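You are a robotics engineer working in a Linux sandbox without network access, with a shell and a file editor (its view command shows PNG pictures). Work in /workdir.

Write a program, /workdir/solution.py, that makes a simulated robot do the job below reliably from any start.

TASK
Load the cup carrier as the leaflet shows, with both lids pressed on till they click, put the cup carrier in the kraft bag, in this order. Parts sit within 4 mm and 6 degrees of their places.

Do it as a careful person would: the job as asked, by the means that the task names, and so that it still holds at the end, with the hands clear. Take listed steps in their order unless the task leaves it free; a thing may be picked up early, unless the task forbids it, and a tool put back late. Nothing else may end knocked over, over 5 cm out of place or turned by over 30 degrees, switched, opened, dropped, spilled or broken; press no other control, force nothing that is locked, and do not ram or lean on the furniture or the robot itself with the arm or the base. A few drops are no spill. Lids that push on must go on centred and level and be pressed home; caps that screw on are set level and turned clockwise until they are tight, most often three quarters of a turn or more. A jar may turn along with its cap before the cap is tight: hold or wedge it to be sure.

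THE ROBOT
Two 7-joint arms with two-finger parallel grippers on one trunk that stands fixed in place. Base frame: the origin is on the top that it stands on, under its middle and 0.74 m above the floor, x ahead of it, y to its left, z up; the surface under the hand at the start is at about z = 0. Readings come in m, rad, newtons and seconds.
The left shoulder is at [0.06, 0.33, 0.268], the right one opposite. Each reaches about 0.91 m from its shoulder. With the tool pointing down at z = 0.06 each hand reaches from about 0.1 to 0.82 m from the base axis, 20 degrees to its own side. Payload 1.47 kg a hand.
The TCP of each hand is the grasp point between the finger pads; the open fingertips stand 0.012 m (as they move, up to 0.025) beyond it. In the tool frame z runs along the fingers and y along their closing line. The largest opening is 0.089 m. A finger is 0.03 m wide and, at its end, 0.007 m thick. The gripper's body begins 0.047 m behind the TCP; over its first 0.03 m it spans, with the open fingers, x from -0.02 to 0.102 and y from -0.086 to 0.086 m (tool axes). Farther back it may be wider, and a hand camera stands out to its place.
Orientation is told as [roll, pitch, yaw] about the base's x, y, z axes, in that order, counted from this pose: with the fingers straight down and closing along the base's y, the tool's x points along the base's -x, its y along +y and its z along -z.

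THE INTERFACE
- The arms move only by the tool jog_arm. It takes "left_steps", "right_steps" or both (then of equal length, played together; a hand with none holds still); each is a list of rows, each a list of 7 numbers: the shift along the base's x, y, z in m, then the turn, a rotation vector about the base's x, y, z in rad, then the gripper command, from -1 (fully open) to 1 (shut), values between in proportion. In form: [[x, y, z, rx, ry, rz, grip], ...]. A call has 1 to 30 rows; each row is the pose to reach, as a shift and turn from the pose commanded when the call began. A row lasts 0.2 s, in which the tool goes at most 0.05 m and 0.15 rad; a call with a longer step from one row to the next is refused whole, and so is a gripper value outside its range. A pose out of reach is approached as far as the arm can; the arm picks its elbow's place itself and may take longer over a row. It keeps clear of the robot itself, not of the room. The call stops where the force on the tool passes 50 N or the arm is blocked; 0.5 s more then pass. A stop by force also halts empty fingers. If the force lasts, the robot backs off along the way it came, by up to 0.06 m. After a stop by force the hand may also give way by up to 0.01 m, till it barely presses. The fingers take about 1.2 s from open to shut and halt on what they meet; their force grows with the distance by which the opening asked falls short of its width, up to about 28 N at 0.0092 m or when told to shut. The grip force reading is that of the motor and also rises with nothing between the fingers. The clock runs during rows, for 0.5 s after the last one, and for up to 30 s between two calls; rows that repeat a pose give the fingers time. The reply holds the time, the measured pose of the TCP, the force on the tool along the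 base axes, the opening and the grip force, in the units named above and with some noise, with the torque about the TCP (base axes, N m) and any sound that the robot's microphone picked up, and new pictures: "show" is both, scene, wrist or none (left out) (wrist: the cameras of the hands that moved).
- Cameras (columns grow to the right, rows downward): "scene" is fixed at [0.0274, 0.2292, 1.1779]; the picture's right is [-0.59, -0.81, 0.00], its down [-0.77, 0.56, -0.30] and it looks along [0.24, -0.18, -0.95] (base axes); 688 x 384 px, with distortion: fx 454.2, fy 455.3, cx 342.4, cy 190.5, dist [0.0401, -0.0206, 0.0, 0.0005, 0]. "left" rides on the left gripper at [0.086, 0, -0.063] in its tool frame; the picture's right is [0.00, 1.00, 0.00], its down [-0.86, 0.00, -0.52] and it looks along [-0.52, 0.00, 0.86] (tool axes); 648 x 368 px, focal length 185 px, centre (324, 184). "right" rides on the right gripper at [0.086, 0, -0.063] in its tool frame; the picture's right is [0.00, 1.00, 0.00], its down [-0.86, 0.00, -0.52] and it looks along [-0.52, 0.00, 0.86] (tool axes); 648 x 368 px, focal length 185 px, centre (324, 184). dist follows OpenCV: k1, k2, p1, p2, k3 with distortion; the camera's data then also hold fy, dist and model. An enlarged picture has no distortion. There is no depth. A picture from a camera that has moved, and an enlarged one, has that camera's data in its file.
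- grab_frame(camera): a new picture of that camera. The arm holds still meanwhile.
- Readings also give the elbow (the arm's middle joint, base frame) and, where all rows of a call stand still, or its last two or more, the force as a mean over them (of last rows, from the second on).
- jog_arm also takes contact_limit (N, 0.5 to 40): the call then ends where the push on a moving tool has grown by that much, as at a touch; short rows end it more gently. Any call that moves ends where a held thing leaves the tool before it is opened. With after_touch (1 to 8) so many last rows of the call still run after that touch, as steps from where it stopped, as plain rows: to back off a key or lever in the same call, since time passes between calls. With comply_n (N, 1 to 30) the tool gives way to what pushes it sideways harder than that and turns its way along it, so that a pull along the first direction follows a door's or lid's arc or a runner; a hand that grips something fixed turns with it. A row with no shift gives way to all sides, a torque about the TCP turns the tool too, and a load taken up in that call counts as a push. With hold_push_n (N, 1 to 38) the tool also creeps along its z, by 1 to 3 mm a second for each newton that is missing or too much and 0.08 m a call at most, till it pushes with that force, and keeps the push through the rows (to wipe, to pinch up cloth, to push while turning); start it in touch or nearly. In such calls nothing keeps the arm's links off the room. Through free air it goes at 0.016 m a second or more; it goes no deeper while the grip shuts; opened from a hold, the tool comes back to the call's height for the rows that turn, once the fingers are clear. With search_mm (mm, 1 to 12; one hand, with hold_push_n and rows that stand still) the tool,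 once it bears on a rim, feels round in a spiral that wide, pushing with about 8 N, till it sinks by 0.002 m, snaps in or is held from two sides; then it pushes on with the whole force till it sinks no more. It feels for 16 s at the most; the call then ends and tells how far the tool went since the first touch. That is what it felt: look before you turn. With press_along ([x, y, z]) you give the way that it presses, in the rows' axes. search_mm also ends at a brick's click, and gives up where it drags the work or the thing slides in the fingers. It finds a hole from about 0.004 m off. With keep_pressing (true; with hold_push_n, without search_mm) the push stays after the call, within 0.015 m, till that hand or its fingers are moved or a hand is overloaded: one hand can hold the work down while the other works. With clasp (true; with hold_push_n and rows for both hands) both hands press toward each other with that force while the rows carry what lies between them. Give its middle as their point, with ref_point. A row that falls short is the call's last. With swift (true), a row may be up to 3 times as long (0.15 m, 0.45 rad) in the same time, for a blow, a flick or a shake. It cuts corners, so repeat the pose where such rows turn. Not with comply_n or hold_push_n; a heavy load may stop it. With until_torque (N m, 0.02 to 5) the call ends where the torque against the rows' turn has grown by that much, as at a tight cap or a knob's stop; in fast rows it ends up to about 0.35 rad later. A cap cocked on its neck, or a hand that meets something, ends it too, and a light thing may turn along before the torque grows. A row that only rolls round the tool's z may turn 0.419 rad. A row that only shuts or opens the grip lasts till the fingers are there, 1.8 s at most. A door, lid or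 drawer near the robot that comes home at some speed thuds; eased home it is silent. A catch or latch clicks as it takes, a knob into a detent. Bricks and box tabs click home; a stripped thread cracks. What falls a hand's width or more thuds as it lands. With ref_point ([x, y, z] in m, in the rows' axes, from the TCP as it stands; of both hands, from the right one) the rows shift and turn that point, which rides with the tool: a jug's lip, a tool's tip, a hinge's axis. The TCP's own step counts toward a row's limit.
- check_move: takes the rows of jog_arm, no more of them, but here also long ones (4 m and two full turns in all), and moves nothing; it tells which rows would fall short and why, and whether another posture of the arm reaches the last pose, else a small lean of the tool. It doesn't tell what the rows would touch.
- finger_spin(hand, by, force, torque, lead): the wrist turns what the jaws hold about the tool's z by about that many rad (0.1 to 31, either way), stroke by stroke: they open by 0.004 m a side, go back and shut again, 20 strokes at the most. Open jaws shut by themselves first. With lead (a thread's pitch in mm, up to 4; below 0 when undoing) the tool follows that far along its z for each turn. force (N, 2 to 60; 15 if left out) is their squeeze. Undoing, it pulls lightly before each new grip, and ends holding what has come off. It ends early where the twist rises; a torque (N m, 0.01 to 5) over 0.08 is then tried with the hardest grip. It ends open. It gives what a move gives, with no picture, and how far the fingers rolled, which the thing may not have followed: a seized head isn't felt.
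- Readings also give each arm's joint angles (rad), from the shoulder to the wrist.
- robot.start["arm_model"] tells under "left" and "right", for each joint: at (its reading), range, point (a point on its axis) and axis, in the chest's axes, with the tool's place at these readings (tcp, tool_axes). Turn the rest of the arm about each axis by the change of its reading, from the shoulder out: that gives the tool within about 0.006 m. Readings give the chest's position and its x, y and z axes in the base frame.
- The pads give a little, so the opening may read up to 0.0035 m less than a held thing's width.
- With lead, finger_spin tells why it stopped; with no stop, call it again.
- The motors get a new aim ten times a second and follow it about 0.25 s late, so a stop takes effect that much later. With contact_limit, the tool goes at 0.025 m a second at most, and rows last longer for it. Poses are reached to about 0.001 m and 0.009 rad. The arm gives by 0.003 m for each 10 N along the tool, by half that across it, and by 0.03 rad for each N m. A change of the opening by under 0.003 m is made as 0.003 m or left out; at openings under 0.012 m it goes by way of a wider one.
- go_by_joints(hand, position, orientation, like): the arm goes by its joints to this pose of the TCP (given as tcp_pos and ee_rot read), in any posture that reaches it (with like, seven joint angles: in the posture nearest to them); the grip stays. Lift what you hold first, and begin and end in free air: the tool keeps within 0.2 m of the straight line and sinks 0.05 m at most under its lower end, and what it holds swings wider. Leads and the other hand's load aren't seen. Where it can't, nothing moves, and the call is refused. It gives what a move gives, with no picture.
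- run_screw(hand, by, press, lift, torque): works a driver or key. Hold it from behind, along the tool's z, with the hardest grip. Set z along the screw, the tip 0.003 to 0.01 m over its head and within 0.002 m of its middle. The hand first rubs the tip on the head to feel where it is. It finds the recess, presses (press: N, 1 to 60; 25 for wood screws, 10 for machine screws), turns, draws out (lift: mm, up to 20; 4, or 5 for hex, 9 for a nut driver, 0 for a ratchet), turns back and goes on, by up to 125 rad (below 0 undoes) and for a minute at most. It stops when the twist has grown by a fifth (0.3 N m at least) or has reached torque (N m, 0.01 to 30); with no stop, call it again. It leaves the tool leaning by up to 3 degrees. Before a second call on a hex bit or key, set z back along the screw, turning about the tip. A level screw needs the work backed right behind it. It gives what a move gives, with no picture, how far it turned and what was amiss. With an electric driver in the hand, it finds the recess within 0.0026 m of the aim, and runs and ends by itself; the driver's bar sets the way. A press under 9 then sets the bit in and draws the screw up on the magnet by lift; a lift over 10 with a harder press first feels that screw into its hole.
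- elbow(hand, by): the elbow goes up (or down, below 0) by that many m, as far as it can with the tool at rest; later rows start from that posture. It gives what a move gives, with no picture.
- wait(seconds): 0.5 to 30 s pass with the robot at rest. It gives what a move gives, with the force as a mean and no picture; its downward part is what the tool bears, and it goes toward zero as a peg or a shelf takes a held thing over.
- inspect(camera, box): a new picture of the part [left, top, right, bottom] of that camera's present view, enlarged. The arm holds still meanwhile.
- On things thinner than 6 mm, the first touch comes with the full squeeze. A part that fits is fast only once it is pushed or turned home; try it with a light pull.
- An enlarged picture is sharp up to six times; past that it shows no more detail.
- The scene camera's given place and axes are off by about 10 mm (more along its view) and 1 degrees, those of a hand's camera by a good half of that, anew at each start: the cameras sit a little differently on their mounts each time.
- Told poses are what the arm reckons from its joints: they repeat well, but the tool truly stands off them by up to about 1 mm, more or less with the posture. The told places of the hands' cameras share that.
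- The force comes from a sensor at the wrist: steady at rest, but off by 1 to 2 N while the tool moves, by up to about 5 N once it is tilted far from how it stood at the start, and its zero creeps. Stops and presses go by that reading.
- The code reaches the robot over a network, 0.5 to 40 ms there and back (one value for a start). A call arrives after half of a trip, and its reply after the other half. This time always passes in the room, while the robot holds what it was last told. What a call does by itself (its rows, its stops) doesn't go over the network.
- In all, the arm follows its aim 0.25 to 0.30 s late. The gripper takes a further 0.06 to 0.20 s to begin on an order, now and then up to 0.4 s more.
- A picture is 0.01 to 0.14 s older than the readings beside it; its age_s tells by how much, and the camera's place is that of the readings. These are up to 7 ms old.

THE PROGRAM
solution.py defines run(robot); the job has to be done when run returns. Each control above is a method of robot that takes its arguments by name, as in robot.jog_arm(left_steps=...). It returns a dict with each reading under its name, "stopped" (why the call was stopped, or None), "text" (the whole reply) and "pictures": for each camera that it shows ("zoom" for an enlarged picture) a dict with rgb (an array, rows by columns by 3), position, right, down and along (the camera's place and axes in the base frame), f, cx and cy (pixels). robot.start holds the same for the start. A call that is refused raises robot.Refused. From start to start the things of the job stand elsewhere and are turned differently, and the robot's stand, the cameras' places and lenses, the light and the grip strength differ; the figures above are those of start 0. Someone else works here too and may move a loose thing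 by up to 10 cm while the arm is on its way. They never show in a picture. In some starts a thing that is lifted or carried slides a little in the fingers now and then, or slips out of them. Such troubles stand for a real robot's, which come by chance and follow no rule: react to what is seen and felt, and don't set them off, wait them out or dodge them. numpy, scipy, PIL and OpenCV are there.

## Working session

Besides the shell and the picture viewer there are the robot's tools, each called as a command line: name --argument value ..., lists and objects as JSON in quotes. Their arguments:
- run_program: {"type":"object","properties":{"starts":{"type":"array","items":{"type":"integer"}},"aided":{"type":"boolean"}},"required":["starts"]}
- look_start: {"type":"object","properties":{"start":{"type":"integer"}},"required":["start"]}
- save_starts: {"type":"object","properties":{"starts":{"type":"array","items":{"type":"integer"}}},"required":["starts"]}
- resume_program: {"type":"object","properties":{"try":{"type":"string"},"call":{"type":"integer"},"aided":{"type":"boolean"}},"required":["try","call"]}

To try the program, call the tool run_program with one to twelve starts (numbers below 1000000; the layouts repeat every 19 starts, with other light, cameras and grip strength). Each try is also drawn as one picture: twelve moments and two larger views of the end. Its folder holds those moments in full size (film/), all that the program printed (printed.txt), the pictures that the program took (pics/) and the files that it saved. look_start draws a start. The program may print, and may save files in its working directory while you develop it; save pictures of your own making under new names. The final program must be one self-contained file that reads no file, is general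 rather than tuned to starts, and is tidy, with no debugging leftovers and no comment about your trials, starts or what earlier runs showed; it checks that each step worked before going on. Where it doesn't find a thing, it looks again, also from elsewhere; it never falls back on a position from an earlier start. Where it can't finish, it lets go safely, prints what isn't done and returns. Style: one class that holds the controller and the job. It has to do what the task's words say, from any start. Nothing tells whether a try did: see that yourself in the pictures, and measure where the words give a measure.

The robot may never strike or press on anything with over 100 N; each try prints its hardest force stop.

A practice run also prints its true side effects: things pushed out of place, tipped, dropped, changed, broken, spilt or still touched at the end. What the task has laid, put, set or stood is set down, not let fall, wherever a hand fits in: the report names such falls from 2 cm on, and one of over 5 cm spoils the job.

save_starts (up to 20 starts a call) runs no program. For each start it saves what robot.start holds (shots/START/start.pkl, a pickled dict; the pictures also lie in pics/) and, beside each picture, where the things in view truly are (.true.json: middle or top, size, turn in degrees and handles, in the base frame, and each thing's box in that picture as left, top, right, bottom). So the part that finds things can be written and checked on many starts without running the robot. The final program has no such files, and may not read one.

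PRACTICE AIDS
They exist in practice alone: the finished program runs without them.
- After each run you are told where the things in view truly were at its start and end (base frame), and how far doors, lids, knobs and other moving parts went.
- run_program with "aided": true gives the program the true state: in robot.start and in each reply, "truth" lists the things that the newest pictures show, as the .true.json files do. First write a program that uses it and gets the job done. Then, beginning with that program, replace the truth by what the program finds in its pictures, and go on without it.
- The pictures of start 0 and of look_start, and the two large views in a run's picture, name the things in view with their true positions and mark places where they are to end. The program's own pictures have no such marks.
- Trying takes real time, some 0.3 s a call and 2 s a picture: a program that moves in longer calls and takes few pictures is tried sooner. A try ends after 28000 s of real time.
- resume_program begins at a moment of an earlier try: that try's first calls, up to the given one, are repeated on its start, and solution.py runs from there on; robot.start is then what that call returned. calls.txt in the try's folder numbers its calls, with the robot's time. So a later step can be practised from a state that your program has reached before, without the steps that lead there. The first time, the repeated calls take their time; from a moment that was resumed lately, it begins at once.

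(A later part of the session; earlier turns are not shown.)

View /workdir/runs/002_start0/leaf_l.png

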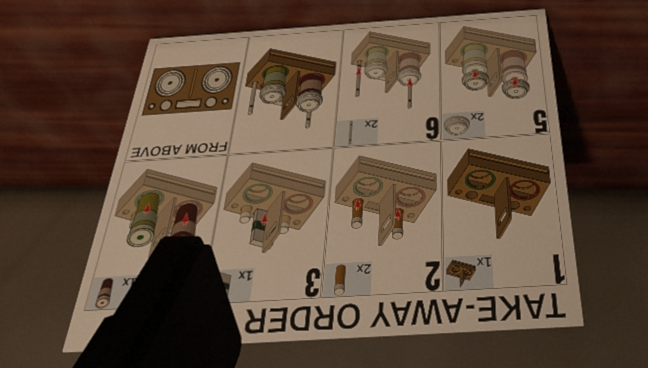

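View /workdir/runs/002_start0/carrier_r.png

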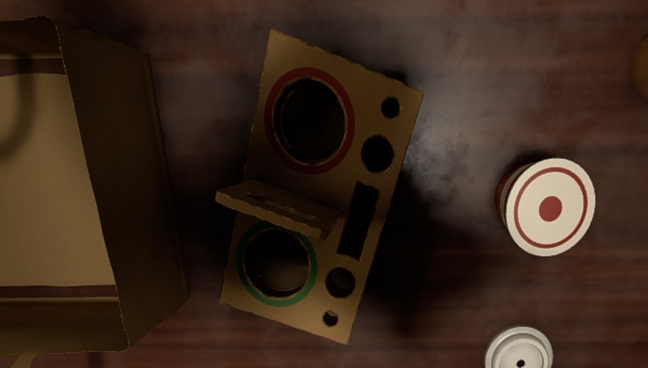

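View /workdir/runs/002_start0/film.png

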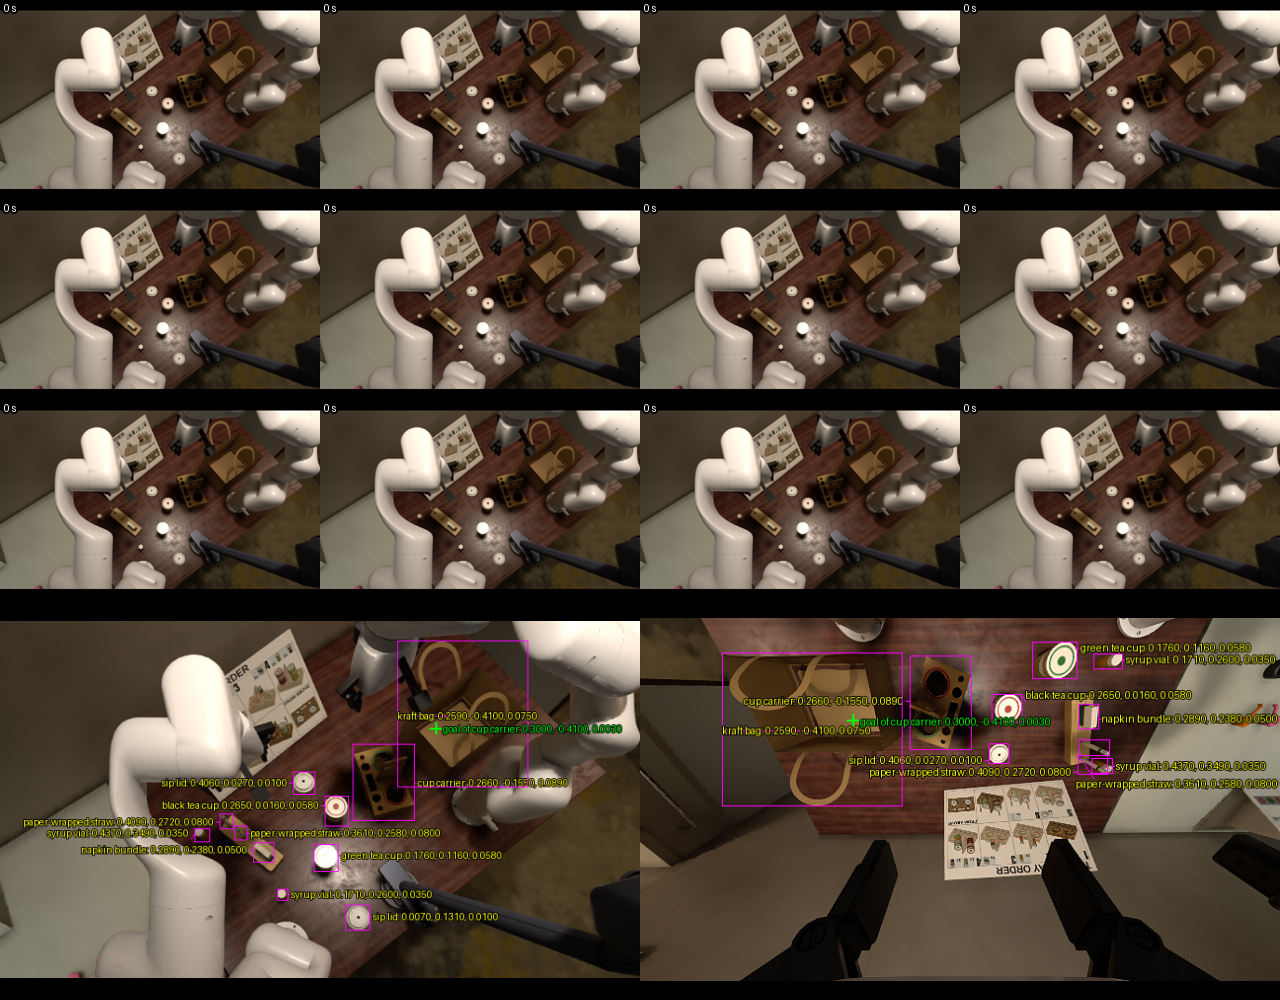

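```bash
cd /workdir; cat > ov.py <<'E'
import pickle, json, cv2, numpy as np
ims=[];imr=[];iml=[]
for s in range(19):
    d=pickle.load(open(f'shots/{s}/start.pkl','rb'))
    T={}
    for c in ['scene','right','left']:
        for t in json.load(open(f'shots/{s}/pics/000_{c}.true.json'))['things']:
            T[(t['name'],tuple(t['centre']))]=t
    print('---',s,d['left_tcp_pos'],d['right_tcp_pos'],d['left_ee_rot'],d['right_ee_rot'],d['pictures']['scene']['position'],d['chest position'])
    for k in sorted(T):
        t=T[k]; print('   ',t['name'],t['centre'],t.get('yaw'),t.get('size',t.get('corners')),t.get('handles',''),t.get('top_z',''))
    for c,l in (('scene',ims),('right',imr),('left',iml)):
        im=d['pictures'][c]['rgb'][:,:,::-1].copy(); cv2.putText(im,str(s),(5,25),0,1,(0,255,255),2); l.append(im)
def grid(l,n):
    while len(l)%n: l=l+[np.zeros_like(l[0])]
    return np.vstack([np.hstack(l[i:i+n]) for i in range(0,len(l),n)])
cv2.imwrite('pics/sc_a.png',grid(ims[:9],3));cv2.imwrite('pics/sc_b.png',grid(ims[9:],3))
cv2.imwrite('pics/r_a.png',grid(imr[:9],3));cv2.imwrite('pics/r_b.png',grid(imr[9:],3))
cv2.imwrite('pics/l_a.png',grid(iml[:9],3));cv2.imwrite('pics/l_b.png',grid(iml[9:],3))
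E
python3 ov.py
```

```text
--- 0 [0.3441, 0.1874, 0.4853] [0.3076, -0.09, 0.528] [0.0, 0.0, 0.002] [0.0, -0.002, 0.0] [0.0274 0.2292 1.1779] [0.0001, 0.0001, 0.268]
    black tea cup [0.265, 0.016, 0.058] -67.0 [0.06, 0.06, 0.115]  
    cup carrier [0.266, -0.155, 0.089] -19.0 [0.194, 0.114, 0.177] [[0.262, -0.167, 0.164]] 
    green tea cup [0.176, 0.116, 0.058] 2.0 [0.06, 0.06, 0.115]  
    kraft bag [0.259, -0.41, 0.075] None [[0.165, -0.28, 0.027], [0.165, -0.54, 0.0], [0.345, -0.54, 0.0], [0.345, -0.28, 0.0]]  0.265
    napkin bundle [0.289, 0.238, 0.05] -164.0 [0.05, 0.014, 0.09]  
    paper-wrapped straw [0.361, 0.258, 0.08] -74.0 [0.01, 0.01, 0.15]  
    paper-wrapped straw [0.409, 0.272, 0.08] -74.0 [0.01, 0.01, 0.15]  
    sip lid [0.007, 0.131, 0.01] -161.0 [0.065, 0.065, 0.02]  
    sip lid [0.406, 0.027, 0.01] -129.0 [0.065, 0.065, 0.02]  
    syrup vial [0.171, 0.26, 0.035] -115.0 [0.022, 0.022, 0.07]  
    syrup vial [0.437, 0.349, 0.035] 159.0 [0.022, 0.022, 0.07]  
--- 1 [0.4618, 0.02, 0.5067] [0.242, -0.3072, 0.5747] [-0.004, -0.003, 0.002] [0.004, 0.0, 0.0] [-0.0647 -0.0089  1.2203] [0.0, 0.0001, 0.2681]
    black tea cup [0.352, -0.047, 0.058] 69.0 [0.06, 0.06, 0.115]  
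    cup carrier [0.315, -0.249, 0.089] -103.0 [0.194, 0.114, 0.177] [[0.303, -0.246, 0.164]] 
    green tea cup [0.244, 0.286, 0.058] -59.0 [0.06, 0.06, 0.115]  
    kraft bag [0.259, -0.51, 0.075] None [[0.165, -0.38, 0.027], [0.165, -0.64, 0.0], [0.345, -0.64, 0.0], [0.345, -0.38, 0.0]]  0.265
    napkin bundle [0.298, 0.101, 0.05] -174.0 [0.05, 0.014, 0.09]  
    paper-wrapped straw [0.373, 0.109, 0.08] -84.0 [0.01, 0.01, 0.15]  
    paper-wrapped straw [0.423, 0.115, 0.08] -84.0 [0.01, 0.01, 0.15]  
    sip lid [0.075, -0.171, 0.01] 110.0 [0.065, 0.065, 0.02]  
    sip lid [0.24, -0.079, 0.01] 123.0 [0.065, 0.065, 0.02]  
    syrup vial [0.094, 0.166, 0.035] -49.0 [0.022, 0.022, 0.07]  
    syrup vial [0.365, 0.191, 0.035] -105.0 [0.022, 0.022, 0.07]  
--- 2 [0.0661, 0.6234, 0.5642] [0.3185, 0.0362, 0.4549] [0.0, 0.002, 0.0] [0.0, 0.0, 0.0] [-0.0933  0.0263  0.7761] [-0.0, -0.0002, 0.268]
    black tea cup [0.358, 0.468, 0.058] -86.0 [0.06, 0.06, 0.115]  
    cup carrier [0.355, 0.156, 0.089] 92.0 [0.194, 0.114, 0.177] [[0.368, 0.156, 0.164]] 
    green tea cup [0.271, 0.47, 0.058] -2.0 [0.06, 0.06, 0.115]  
    kraft bag [0.259, -0.11, 0.075] None [[0.165, 0.02, 0.027], [0.165, -0.24, 0.0], [0.345, -0.24, 0.0], [0.345, 0.02, 0.0]]  0.265
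    napkin bundle [0.078, 0.503, 0.05] 153.0 [0.05, 0.014, 0.09]  
    paper-wrapped straw [0.145, 0.469, 0.08] -117.0 [0.01, 0.01, 0.15]  
    paper-wrapped straw [0.19, 0.447, 0.08] -117.0 [0.01, 0.01, 0.15]  
    sip lid [0.146, 0.244, 0.01] 157.0 [0.065, 0.065, 0.02]  
    sip lid [0.236, 0.059, 0.01] -91.0 [0.065, 0.065, 0.02]  
    syrup vial [0.083, 0.692, 0.035] 158.0 [0.022, 0.022, 0.07]  
    syrup vial [0.149, 0.658, 0.035] 158.0 [0.022, 0.022, 0.07]  
--- 3 [0.0653, 0.6237, 0.5384] [0.3204, 0.0026, 0.4548] [0.0, 0.0, 0.001] [-0.002, 0.0, 0.0] [-0.1989  1.5339  0.5728] [0.0002, 0.0, 0.2678]
    black tea cup [0.408, 0.359, 0.058] -55.0 [0.06, 0.06, 0.115]  
    cup carrier [0.237, 0.211, 0.089] 16.0 [0.194, 0.114, 0.177] [[0.24, 0.198, 0.164]] 
    green tea cup [0.302, 0.668, 0.058] -52.0 [0.06, 0.06, 0.115]  
    kraft bag [0.259, -0.11, 0.075] None [[0.165, 0.02, 0.027], [0.165, -0.24, 0.0], [0.345, -0.24, 0.0], [0.345, 0.02, 0.0]]  0.265
    napkin bundle [0.249, 0.464, 0.05] -149.0 [0.05, 0.014, 0.09]  
    paper-wrapped straw [0.314, 0.503, 0.08] -59.0 [0.01, 0.01, 0.15]  
    paper-wrapped straw [0.356, 0.529, 0.08] -59.0 [0.01, 0.01, 0.15]  
    sip lid [0.077, 0.682, 0.01] 15.0 [0.065, 0.065, 0.02]  
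    sip lid [0.177, 0.356, 0.01] -164.0 [0.065, 0.065, 0.02]  
    syrup vial [0.078, 0.554, 0.035] 159.0 [0.022, 0.022, 0.07]  
    syrup vial [0.129, 0.588, 0.035] 80.0 [0.022, 0.022, 0.07]  
--- 4 [0.382, 0.085, 0.4551] [0.3271, -0.3309, 0.4909] [0.0, 0.0, 0.0] [0.0, -0.004, -0.003] [ 0.6184 -0.8554  0.5742] [0.0, -0.0002, 0.2681]
    black tea cup [0.064, -0.073, 0.058] -42.0 [0.06, 0.06, 0.115]  
    cup carrier [0.37, -0.136, 0.089] 51.0 [0.194, 0.114, 0.177] [[0.38, -0.144, 0.164]] 
    green tea cup [0.211, -0.102, 0.058] -24.0 [0.06, 0.06, 0.115]  
    kraft bag [0.473, -0.319, 0.075] None [[0.315, -0.293, 0.027], [0.498, -0.477, 0.0], [0.626, -0.35, 0.0], [0.442, -0.166, 0.0]]  0.265
    leaflet [0.415, 0.233, 0.133] -43.0 [0.42, 0.193, 0.265]  
    napkin bundle [-0.064, 0.109, 0.05] -150.0 [0.05, 0.014, 0.09]  
    paper-wrapped straw [0.0, 0.147, 0.08] -60.0 [0.01, 0.01, 0.15]  
    paper-wrapped straw [0.043, 0.172, 0.08] -60.0 [0.01, 0.01, 0.15]  
    sip lid [0.158, 0.19, 0.01] -42.0 [0.065, 0.065, 0.02]  
    sip lid [0.292, -0.006, 0.01] -129.0 [0.065, 0.065, 0.02]  
    syrup vial [0.12, 0.086, 0.035] 19.0 [0.022, 0.022, 0.07]  
    syrup vial [0.24, 0.066, 0.035] -78.0 [0.022, 0.022, 0.07]  
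--- 5 [0.2813, 0.1536, 0.5535] [0.2995, -0.1146, 0.5321] [0.0, 0.0, 0.0] [0.0, 0.0, 0.0] [-0.1163  0.0854  1.1787] [0.0, -0.0002, 0.2679]
    black tea cup [0.41, 0.303, 0.058] -78.0 [0.06, 0.06, 0.115]  
    cup carrier [0.347, -0.093, 0.089] -12.0 [0.194, 0.114, 0.177] [[0.344, -0.106, 0.164]] 
    green tea cup [0.205, 0.323, 0.058] -161.0 [0.06, 0.06, 0.115]  
    kraft bag [0.259, -0.41, 0.075] None [[0.165, -0.28, 0.027], [0.165, -0.54, 0.0], [0.345, -0.54, 0.0], [0.345, -0.28, 0.0]]  0.265
    napkin bundle [0.19, 0.202, 0.05] 176.0 [0.05, 0.014, 0.09]  
    paper-wrapped straw [0.265, 0.196, 0.08] -94.0 [0.01, 0.01, 0.15]  
    paper-wrapped straw [0.315, 0.193, 0.08] -94.0 [0.01, 0.01, 0.15]  
    sip lid [0.2, 0.069, 0.01] 85.0 [0.065, 0.065, 0.02]  
    sip lid [0.335, 0.081, 0.01] -120.0 [0.065, 0.065, 0.02]  
    syrup vial [0.111, 0.11, 0.035] -77.0 [0.022, 0.022, 0.07]  
    syrup vial [0.353, 0.426, 0.035] 5.0 [0.022, 0.022, 0.07]  
--- 6 [0.2746, 0.2786, 0.5694] [0.3171, -0.0405, 0.5241] [0.0, 0.0, -0.002] [0.0, 0.0, -0.002] [-0.0694  0.8858  0.634 ] [0.0001, 0.0, 0.268]
    black tea cup [0.285, 0.233, 0.058] -123.0 [0.06, 0.06, 0.115]  
    cup carrier [0.322, -0.068, 0.089] 141.0 [0.194, 0.114, 0.177] [[0.33, -0.058, 0.164]] 
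    green tea cup [0.388, 0.15, 0.058] -106.0 [0.06, 0.06, 0.115]  
    kraft bag [0.259, -0.31, 0.075] None [[0.165, -0.18, 0.027], [0.165, -0.44, 0.0], [0.345, -0.44, 0.0], [0.345, -0.18, 0.0]]  0.265
    napkin bundle [0.205, 0.335, 0.05] 180.0 [0.05, 0.014, 0.09]  
    paper-wrapped straw [0.28, 0.335, 0.08] -90.0 [0.01, 0.01, 0.15]  
    paper-wrapped straw [0.33, 0.335, 0.08] -90.0 [0.01, 0.01, 0.15]  
    sip lid [0.032, 0.184, 0.01] -131.0 [0.065, 0.065, 0.02]  
    sip lid [0.401, 0.264, 0.01] -3.0 [0.065, 0.065, 0.02]  
    syrup vial [0.179, 0.235, 0.035] 143.0 [0.022, 0.022, 0.07]  
    syrup vial [0.328, 0.443, 0.035] -121.0 [0.022, 0.022, 0.07]  
--- 7 [0.069, 0.731, 0.4787] [0.3188, 0.036, 0.4553] [0.0, 0.0, -0.005] [0.002, 0.0, 0.0] [-0.7675  1.6308  0.7397] [0.0001, -0.0, 0.268]
    black tea cup [0.367, 0.243, 0.058] 180.0 [0.06, 0.06, 0.115]  
    cup carrier [0.211, 0.048, 0.089] -129.0 [0.194, 0.114, 0.177] [[0.201, 0.056, 0.164]] 
    green tea cup [0.335, 0.329, 0.058] 35.0 [0.06, 0.06, 0.115]  
    kraft bag [0.259, -0.21, 0.075] None [[0.165, -0.08, 0.027], [0.165, -0.34, 0.0], [0.345, -0.34, 0.0], [0.345, -0.08, 0.0]]  0.265
    napkin bundle [0.26, 0.437, 0.05] -174.0 [0.05, 0.014, 0.09]  
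    paper-wrapped straw [0.334, 0.445, 0.08] -84.0 [0.01, 0.01, 0.15]  
    paper-wrapped straw [0.384, 0.45, 0.08] -84.0 [0.01, 0.01, 0.15]  
    sip lid [0.071, 0.512, 0.01] -144.0 [0.065, 0.065, 0.02]  
    sip lid [0.196, 0.258, 0.01] 57.0 [0.065, 0.065, 0.02]  
    syrup vial [0.172, 0.553, 0.035] 86.0 [0.022, 0.022, 0.07]  
    syrup vial [0.181, 0.488, 0.035] -119.0 [0.022, 0.022, 0.07]  
--- 8 [0.5317, 0.0482, 0.455] [0.2561, -0.1925, 0.5592] [0.0, 0.0, -0.002] [0.0, 0.0, 0.0] [ 0.1079 -0.9348  0.665 ] [0.0, -0.0, 0.2679]
    black tea cup [0.21, 0.291, 0.058] 32.0 [0.06, 0.06, 0.115]  
    cup carrier [0.325, -0.205, 0.089] -54.0 [0.194, 0.114, 0.177] [[0.314, -0.213, 0.164]] 
    green tea cup [0.306, -0.016, 0.058] 8.0 [0.06, 0.06, 0.115]  
    kraft bag [0.259, -0.46, 0.075] None [[0.165, -0.33, 0.027], [0.165, -0.59, 0.0], [0.345, -0.59, 0.0], [0.345, -0.33, 0.0]]  0.265
    leaflet [0.597, -0.086, 0.133] -87.0 [0.42, 0.193, 0.265]  
    napkin bundle [0.15, 0.197, 0.05] 168.0 [0.05, 0.014, 0.09]  
    paper-wrapped straw [0.223, 0.181, 0.08] -102.0 [0.01, 0.01, 0.15]  
    paper-wrapped straw [0.272, 0.17, 0.08] -102.0 [0.01, 0.01, 0.15]  
    sip lid [0.164, -0.001, 0.01] 160.0 [0.065, 0.065, 0.02]  
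    sip lid [0.29, 0.079, 0.01] -62.0 [0.065, 0.065, 0.02]  
    syrup vial [0.415, 0.124, 0.035] 33.0 [0.022, 0.022, 0.07]  
    syrup vial [0.416, 0.217, 0.035] 80.0 [0.022, 0.022, 0.07]  
--- 9 [0.2911, 0.1331, 0.5598] [0.3016, -0.1085, 0.5629] [0.0, 0.002, -0.002] [0.0, 0.0, 0.0] [-0.0945 -0.0169  0.7728] [0.0001, 0.0001, 0.2681]
    black tea cup [0.13, 0.096, 0.058] 106.0 [0.06, 0.06, 0.115]  
    cup carrier [0.32, -0.163, 0.089] -18.0 [0.194, 0.114, 0.177] [[0.316, -0.176, 0.164]] 
    green tea cup [0.272, 0.108, 0.058] 107.0 [0.06, 0.06, 0.115]  
    kraft bag [0.259, -0.41, 0.075] None [[0.165, -0.28, 0.027], [0.165, -0.54, 0.0], [0.345, -0.54, 0.0], [0.345, -0.28, 0.0]]  0.265
    napkin bundle [0.192, 0.228, 0.05] -180.0 [0.05, 0.014, 0.09]  
    paper-wrapped straw [0.267, 0.228, 0.08] -90.0 [0.01, 0.01, 0.15]  
    paper-wrapped straw [0.317, 0.228, 0.08] -90.0 [0.01, 0.01, 0.15]  
    sip lid [0.027, 0.226, 0.01] 107.0 [0.065, 0.065, 0.02]  
    sip lid [0.352, 0.336, 0.01] -130.0 [0.065, 0.065, 0.02]  
    syrup vial [0.466, 0.288, 0.035] -145.0 [0.022, 0.022, 0.07]  
    syrup vial [0.485, 0.233, 0.035] -135.0 [0.022, 0.022, 0.07]  
--- 10 [0.374, 0.1141, 0.4917] [0.2727, -0.1684, 0.5847] [0.0, 0.002, 0.0] [0.0, 0.0, 0.0] [-0.0879 -0.0228  0.7798] [-0.0002, 0.0, 0.268]
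    black tea cup [0.345, -0.001, 0.058] 6.0 [0.06, 0.06, 0.115]  
    cup carrier [0.189, -0.148, 0.089] 74.0 [0.194, 0.114, 0.177] [[0.202, -0.152, 0.164]] 
    green tea cup [0.413, 0.236, 0.058] 28.0 [0.06, 0.06, 0.115]  
    kraft bag [0.259, -0.41, 0.075] None [[0.165, -0.28, 0.027], [0.165, -0.54, 0.0], [0.345, -0.54, 0.0], [0.345, -0.28, 0.0]]  0.265
    napkin bundle [0.168, 0.238, 0.05] -175.0 [0.05, 0.014, 0.09]  
    paper-wrapped straw [0.243, 0.245, 0.08] -85.0 [0.01, 0.01, 0.15]  
    paper-wrapped straw [0.293, 0.249, 0.08] -85.0 [0.01, 0.01, 0.15]  
    sip lid [0.326, 0.11, 0.01] 15.0 [0.065, 0.065, 0.02]  
    sip lid [0.396, 0.383, 0.01] -28.0 [0.065, 0.065, 0.02]  
    syrup vial [0.106, 0.05, 0.035] 164.0 [0.022, 0.022, 0.07]  
    syrup vial [0.166, 0.313, 0.035] 154.0 [0.022, 0.022, 0.07]  
--- 11 [0.2704, 0.3753, 0.5058] [0.3857, 0.0684, 0.4548] [0.002, 0.0, -0.002] [0.0, 0.0, 0.0] [-0.0343 -0.0021  1.2038] [0.0003, -0.0, 0.2681]
    black tea cup [0.245, 0.263, 0.058] 172.0 [0.06, 0.06, 0.115]  
    cup carrier [0.228, 0.077, 0.089] -47.0 [0.194, 0.114, 0.177] [[0.219, 0.068, 0.164]] 
    green tea cup [0.373, 0.624, 0.058] -21.0 [0.06, 0.06, 0.115]  
    kraft bag [0.259, -0.21, 0.075] None [[0.165, -0.08, 0.027], [0.165, -0.34, 0.0], [0.345, -0.34, 0.0], [0.345, -0.08, 0.0]]  0.265
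    napkin bundle [0.231, 0.458, 0.05] 162.0 [0.05, 0.014, 0.09]  
    paper-wrapped straw [0.302, 0.435, 0.08] -108.0 [0.01, 0.01, 0.15]  
    paper-wrapped straw [0.35, 0.42, 0.08] -108.0 [0.01, 0.01, 0.15]  
    sip lid [0.347, 0.337, 0.01] -175.0 [0.065, 0.065, 0.02]  
    sip lid [0.352, 0.246, 0.01] 175.0 [0.065, 0.065, 0.02]  
    syrup vial [0.437, 0.378, 0.035] -9.0 [0.022, 0.022, 0.07]  
--- 12 [0.3204, 0.004, 0.5196] [0.2107, -0.2412, 0.5819] [0.0, 0.0, 0.0] [0.002, 0.0, 0.0] [ 0.2175 -1.0279  0.6609] [0.0002, 0.0001, 0.2681]
    black tea cup [0.278, -0.087, 0.058] -111.0 [0.06, 0.06, 0.115]  
    cup carrier [0.287, -0.255, 0.089] 128.0 [0.194, 0.114, 0.177] [[0.297, -0.247, 0.164]] 
    green tea cup [-0.014, 0.202, 0.058] -95.0 [0.06, 0.06, 0.115]  
    kraft bag [0.259, -0.51, 0.075] None [[0.165, -0.38, 0.027], [0.165, -0.64, 0.0], [0.345, -0.64, 0.0], [0.345, -0.38, 0.0]]  0.265
    napkin bundle [0.255, 0.109, 0.05] -165.0 [0.05, 0.014, 0.09]  
    paper-wrapped straw [0.328, 0.128, 0.08] -75.0 [0.01, 0.01, 0.15]  
    paper-wrapped straw [0.376, 0.141, 0.08] -75.0 [0.01, 0.01, 0.15]  
    sip lid [0.089, -0.165, 0.01] -157.0 [0.065, 0.065, 0.02]  
    sip lid [0.119, 0.044, 0.01] -6.0 [0.065, 0.065, 0.02]  
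    syrup vial [0.31, 0.237, 0.035] -160.0 [0.022, 0.022, 0.07]  
    syrup vial [0.388, 0.254, 0.035] -139.0 [0.022, 0.022, 0.07]  
--- 13 [0.2644, 0.2891, 0.4967] [0.3274, -0.3307, 0.4971] [0.0, 0.0, -0.002] [0.0, 0.0, -0.002] [-0.1082  0.1732  1.244 ] [0.0001, -0.0001, 0.2679]
    black tea cup [0.386, 0.186, 0.058] -62.0 [0.06, 0.06, 0.115]  
    cup carrier [0.264, 0.013, 0.089] -171.0 [0.194, 0.114, 0.177] [[0.262, 0.025, 0.164]] 
    green tea cup [0.26, 0.252, 0.058] -32.0 [0.06, 0.06, 0.115]  
    kraft bag [0.259, -0.21, 0.075] None [[0.165, -0.08, 0.027], [0.165, -0.34, 0.0], [0.345, -0.34, 0.0], [0.345, -0.08, 0.0]]  0.265
    napkin bundle [0.17, 0.399, 0.05] -159.0 [0.05, 0.014, 0.09]  
    paper-wrapped straw [0.241, 0.426, 0.08] -69.0 [0.01, 0.01, 0.15]  
    paper-wrapped straw [0.287, 0.444, 0.08] -69.0 [0.01, 0.01, 0.15]  
    sip lid [0.061, 0.158, 0.01] 154.0 [0.065, 0.065, 0.02]  
    sip lid [0.233, 0.561, 0.01] -73.0 [0.065, 0.065, 0.02]  
    syrup vial [0.12, 0.574, 0.035] 135.0 [0.022, 0.022, 0.07]  
    syrup vial [0.381, 0.425, 0.035] 130.0 [0.022, 0.022, 0.07]  
--- 14 [0.2861, 0.1435, 0.5706] [0.3569, -0.1611, 0.4771] [-0.002, 0.005, -0.004] [0.002, 0.0, 0.0] [-0.0291  0.0656  1.2159] [-0.0002, -0.0, 0.268]
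    black tea cup [0.356, -0.148, 0.058] -57.0 [0.06, 0.06, 0.115]  
    cup carrier [0.147, -0.124, 0.089] -70.0 [0.194, 0.114, 0.177] [[0.135, -0.128, 0.164]] 
    green tea cup [0.4, 0.098, 0.058] -91.0 [0.06, 0.06, 0.115]  
    kraft bag [0.259, -0.41, 0.075] None [[0.165, -0.28, 0.027], [0.165, -0.54, 0.0], [0.345, -0.54, 0.0], [0.345, -0.28, 0.0]]  0.265
    leaflet [0.563, -0.078, 0.133] -92.0 [0.42, 0.193, 0.265]  
    napkin bundle [0.221, 0.244, 0.05] -178.0 [0.05, 0.014, 0.09]  
    paper-wrapped straw [0.296, 0.246, 0.08] -88.0 [0.01, 0.01, 0.15]  
    paper-wrapped straw [0.346, 0.248, 0.08] -88.0 [0.01, 0.01, 0.15]  
    sip lid [0.24, 0.091, 0.01] -64.0 [0.065, 0.065, 0.02]  
    sip lid [0.242, 0.346, 0.01] -102.0 [0.065, 0.065, 0.02]  
    syrup vial [0.158, 0.175, 0.035] 84.0 [0.022, 0.022, 0.07]  
    syrup vial [0.409, 0.314, 0.035] 92.0 [0.022, 0.022, 0.07]  
--- 15 [0.0748, 0.6234, 0.5116] [0.3203, 0.0044, 0.4552] [0.0, 0.0, 0.0] [0.0, 0.0, 0.0] [0.0643 1.1114 0.5343] [0.0001, 0.0001, 0.2679]
    black tea cup [0.247, 0.243, 0.058] -111.0 [0.06, 0.06, 0.115]  
    cup carrier [0.263, 0.04, 0.089] 14.0 [0.194, 0.114, 0.177] [[0.266, 0.028, 0.164]] 
    green tea cup [0.21, 0.573, 0.058] -101.0 [0.06, 0.06, 0.115]  
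    kraft bag [0.259, -0.21, 0.075] None [[0.165, -0.08, 0.027], [0.165, -0.34, 0.0], [0.345, -0.34, 0.0], [0.345, -0.08, 0.0]]  0.265
    napkin bundle [0.298, 0.385, 0.05] -174.0 [0.05, 0.014, 0.09]  
    paper-wrapped straw [0.373, 0.393, 0.08] -84.0 [0.01, 0.01, 0.15]  
    paper-wrapped straw [0.423, 0.398, 0.08] -84.0 [0.01, 0.01, 0.15]  
    sip lid [0.131, 0.434, 0.01] 46.0 [0.065, 0.065, 0.02]  
    sip lid [0.409, 0.181, 0.01] -40.0 [0.065, 0.065, 0.02]  
    syrup vial [0.198, 0.162, 0.035] -136.0 [0.022, 0.022, 0.07]  
    syrup vial [0.283, 0.525, 0.035] 47.0 [0.022, 0.022, 0.07]  
--- 16 [0.0663, 0.6239, 0.5062] [0.3166, 0.0477, 0.455] [0.0, 0.0, 0.0] [0.0, 0.0, 0.0] [-0.0572  1.19    0.4441] [-0.0, -0.0001, 0.2679]
    black tea cup [0.317, 0.302, 0.058] -23.0 [0.06, 0.06, 0.115]  
    cup carrier [0.228, 0.124, 0.089] -20.0 [0.194, 0.114, 0.177] [[0.224, 0.112, 0.164]] 
    green tea cup [0.346, 0.521, 0.058] 14.0 [0.06, 0.06, 0.115]  
    kraft bag [0.259, -0.11, 0.075] None [[0.165, 0.02, 0.027], [0.165, -0.24, 0.0], [0.345, -0.24, 0.0], [0.345, 0.02, 0.0]]  0.265
    napkin bundle [0.144, 0.508, 0.05] -179.0 [0.05, 0.014, 0.09]  
    paper-wrapped straw [0.219, 0.509, 0.08] -89.0 [0.01, 0.01, 0.15]  
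    paper-wrapped straw [0.269, 0.51, 0.08] -89.0 [0.01, 0.01, 0.15]  
    sip lid [-0.008, 0.576, 0.01] -157.0 [0.065, 0.065, 0.02]  
    sip lid [0.213, 0.359, 0.01] -163.0 [0.065, 0.065, 0.02]  
    syrup vial [0.17, 0.686, 0.035] 77.0 [0.022, 0.022, 0.07]  
    syrup vial [0.339, 0.388, 0.035] -17.0 [0.022, 0.022, 0.07]  
--- 17 [0.3201, 0.014, 0.4758] [0.4337, -0.3296, 0.4757] [0.0, 0.0, 0.002] [0.0, 0.0, 0.0] [-0.179   0.0566  1.1779] [-0.0, 0.0001, 0.268]
    black tea cup [0.269, -0.034, 0.058] -148.0 [0.06, 0.06, 0.115]  
    cup carrier [0.094, -0.202, 0.089] 3.0 [0.194, 0.114, 0.177] [[0.094, -0.214, 0.164]] 
    green tea cup [0.203, 0.234, 0.058] 52.0 [0.06, 0.06, 0.115]  
    kraft bag [0.259, -0.51, 0.075] None [[0.165, -0.38, 0.027], [0.165, -0.64, 0.0], [0.345, -0.64, 0.0], [0.345, -0.38, 0.0]]  0.265
    leaflet [0.54, 0.014, 0.133] -92.0 [0.42, 0.193, 0.265]  
    napkin bundle [0.258, 0.121, 0.05] 159.0 [0.05, 0.014, 0.09]  
    paper-wrapped straw [0.328, 0.094, 0.08] -111.0 [0.01, 0.01, 0.15]  
    paper-wrapped straw [0.375, 0.077, 0.08] -111.0 [0.01, 0.01, 0.15]  
    sip lid [0.115, -0.001, 0.01] 41.0 [0.065, 0.065, 0.02]  
    sip lid [0.321, -0.267, 0.01] 32.0 [0.065, 0.065, 0.02]  
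    syrup vial [0.057, 0.137, 0.035] 116.0 [0.022, 0.022, 0.07]  
    syrup vial [0.402, 0.242, 0.035] 128.0 [0.022, 0.022, 0.07]  
--- 18 [0.5289, 0.0744, 0.4551] [0.2994, -0.2514, 0.4988] [0.0, 0.0, 0.002] [-0.002, 0.0, 0.002] [0.0981 0.8468 0.4542] [-0.0, -0.0001, 0.268]
    black tea cup [0.333, 0.263, 0.058] -107.0 [0.06, 0.06, 0.115]  
    cup carrier [0.248, -0.187, 0.089] -77.0 [0.194, 0.114, 0.177] [[0.235, -0.19, 0.164]] 
    green tea cup [0.406, -0.103, 0.058] -57.0 [0.06, 0.06, 0.115]  
    kraft bag [0.259, -0.51, 0.075] None [[0.165, -0.38, 0.027], [0.165, -0.64, 0.0], [0.345, -0.64, 0.0], [0.345, -0.38, 0.0]]  0.265
    leaflet [0.577, 0.027, 0.133] -94.0 [0.42, 0.193, 0.265]  
    napkin bundle [0.22, 0.131, 0.05] -180.0 [0.05, 0.014, 0.09]  
    paper-wrapped straw [0.295, 0.132, 0.08] -90.0 [0.01, 0.01, 0.15]  
    paper-wrapped straw [0.345, 0.132, 0.08] -90.0 [0.01, 0.01, 0.15]  
    sip lid [0.071, 0.156, 0.01] -178.0 [0.065, 0.065, 0.02]  
    sip lid [0.351, 0.022, 0.01] 127.0 [0.065, 0.065, 0.02]  
    syrup vial [0.169, 0.045, 0.035] 152.0 [0.022, 0.022, 0.07]  
    syrup vial [0.211, 0.322, 0.035] 61.0 [0.022, 0.022, 0.07]  
```

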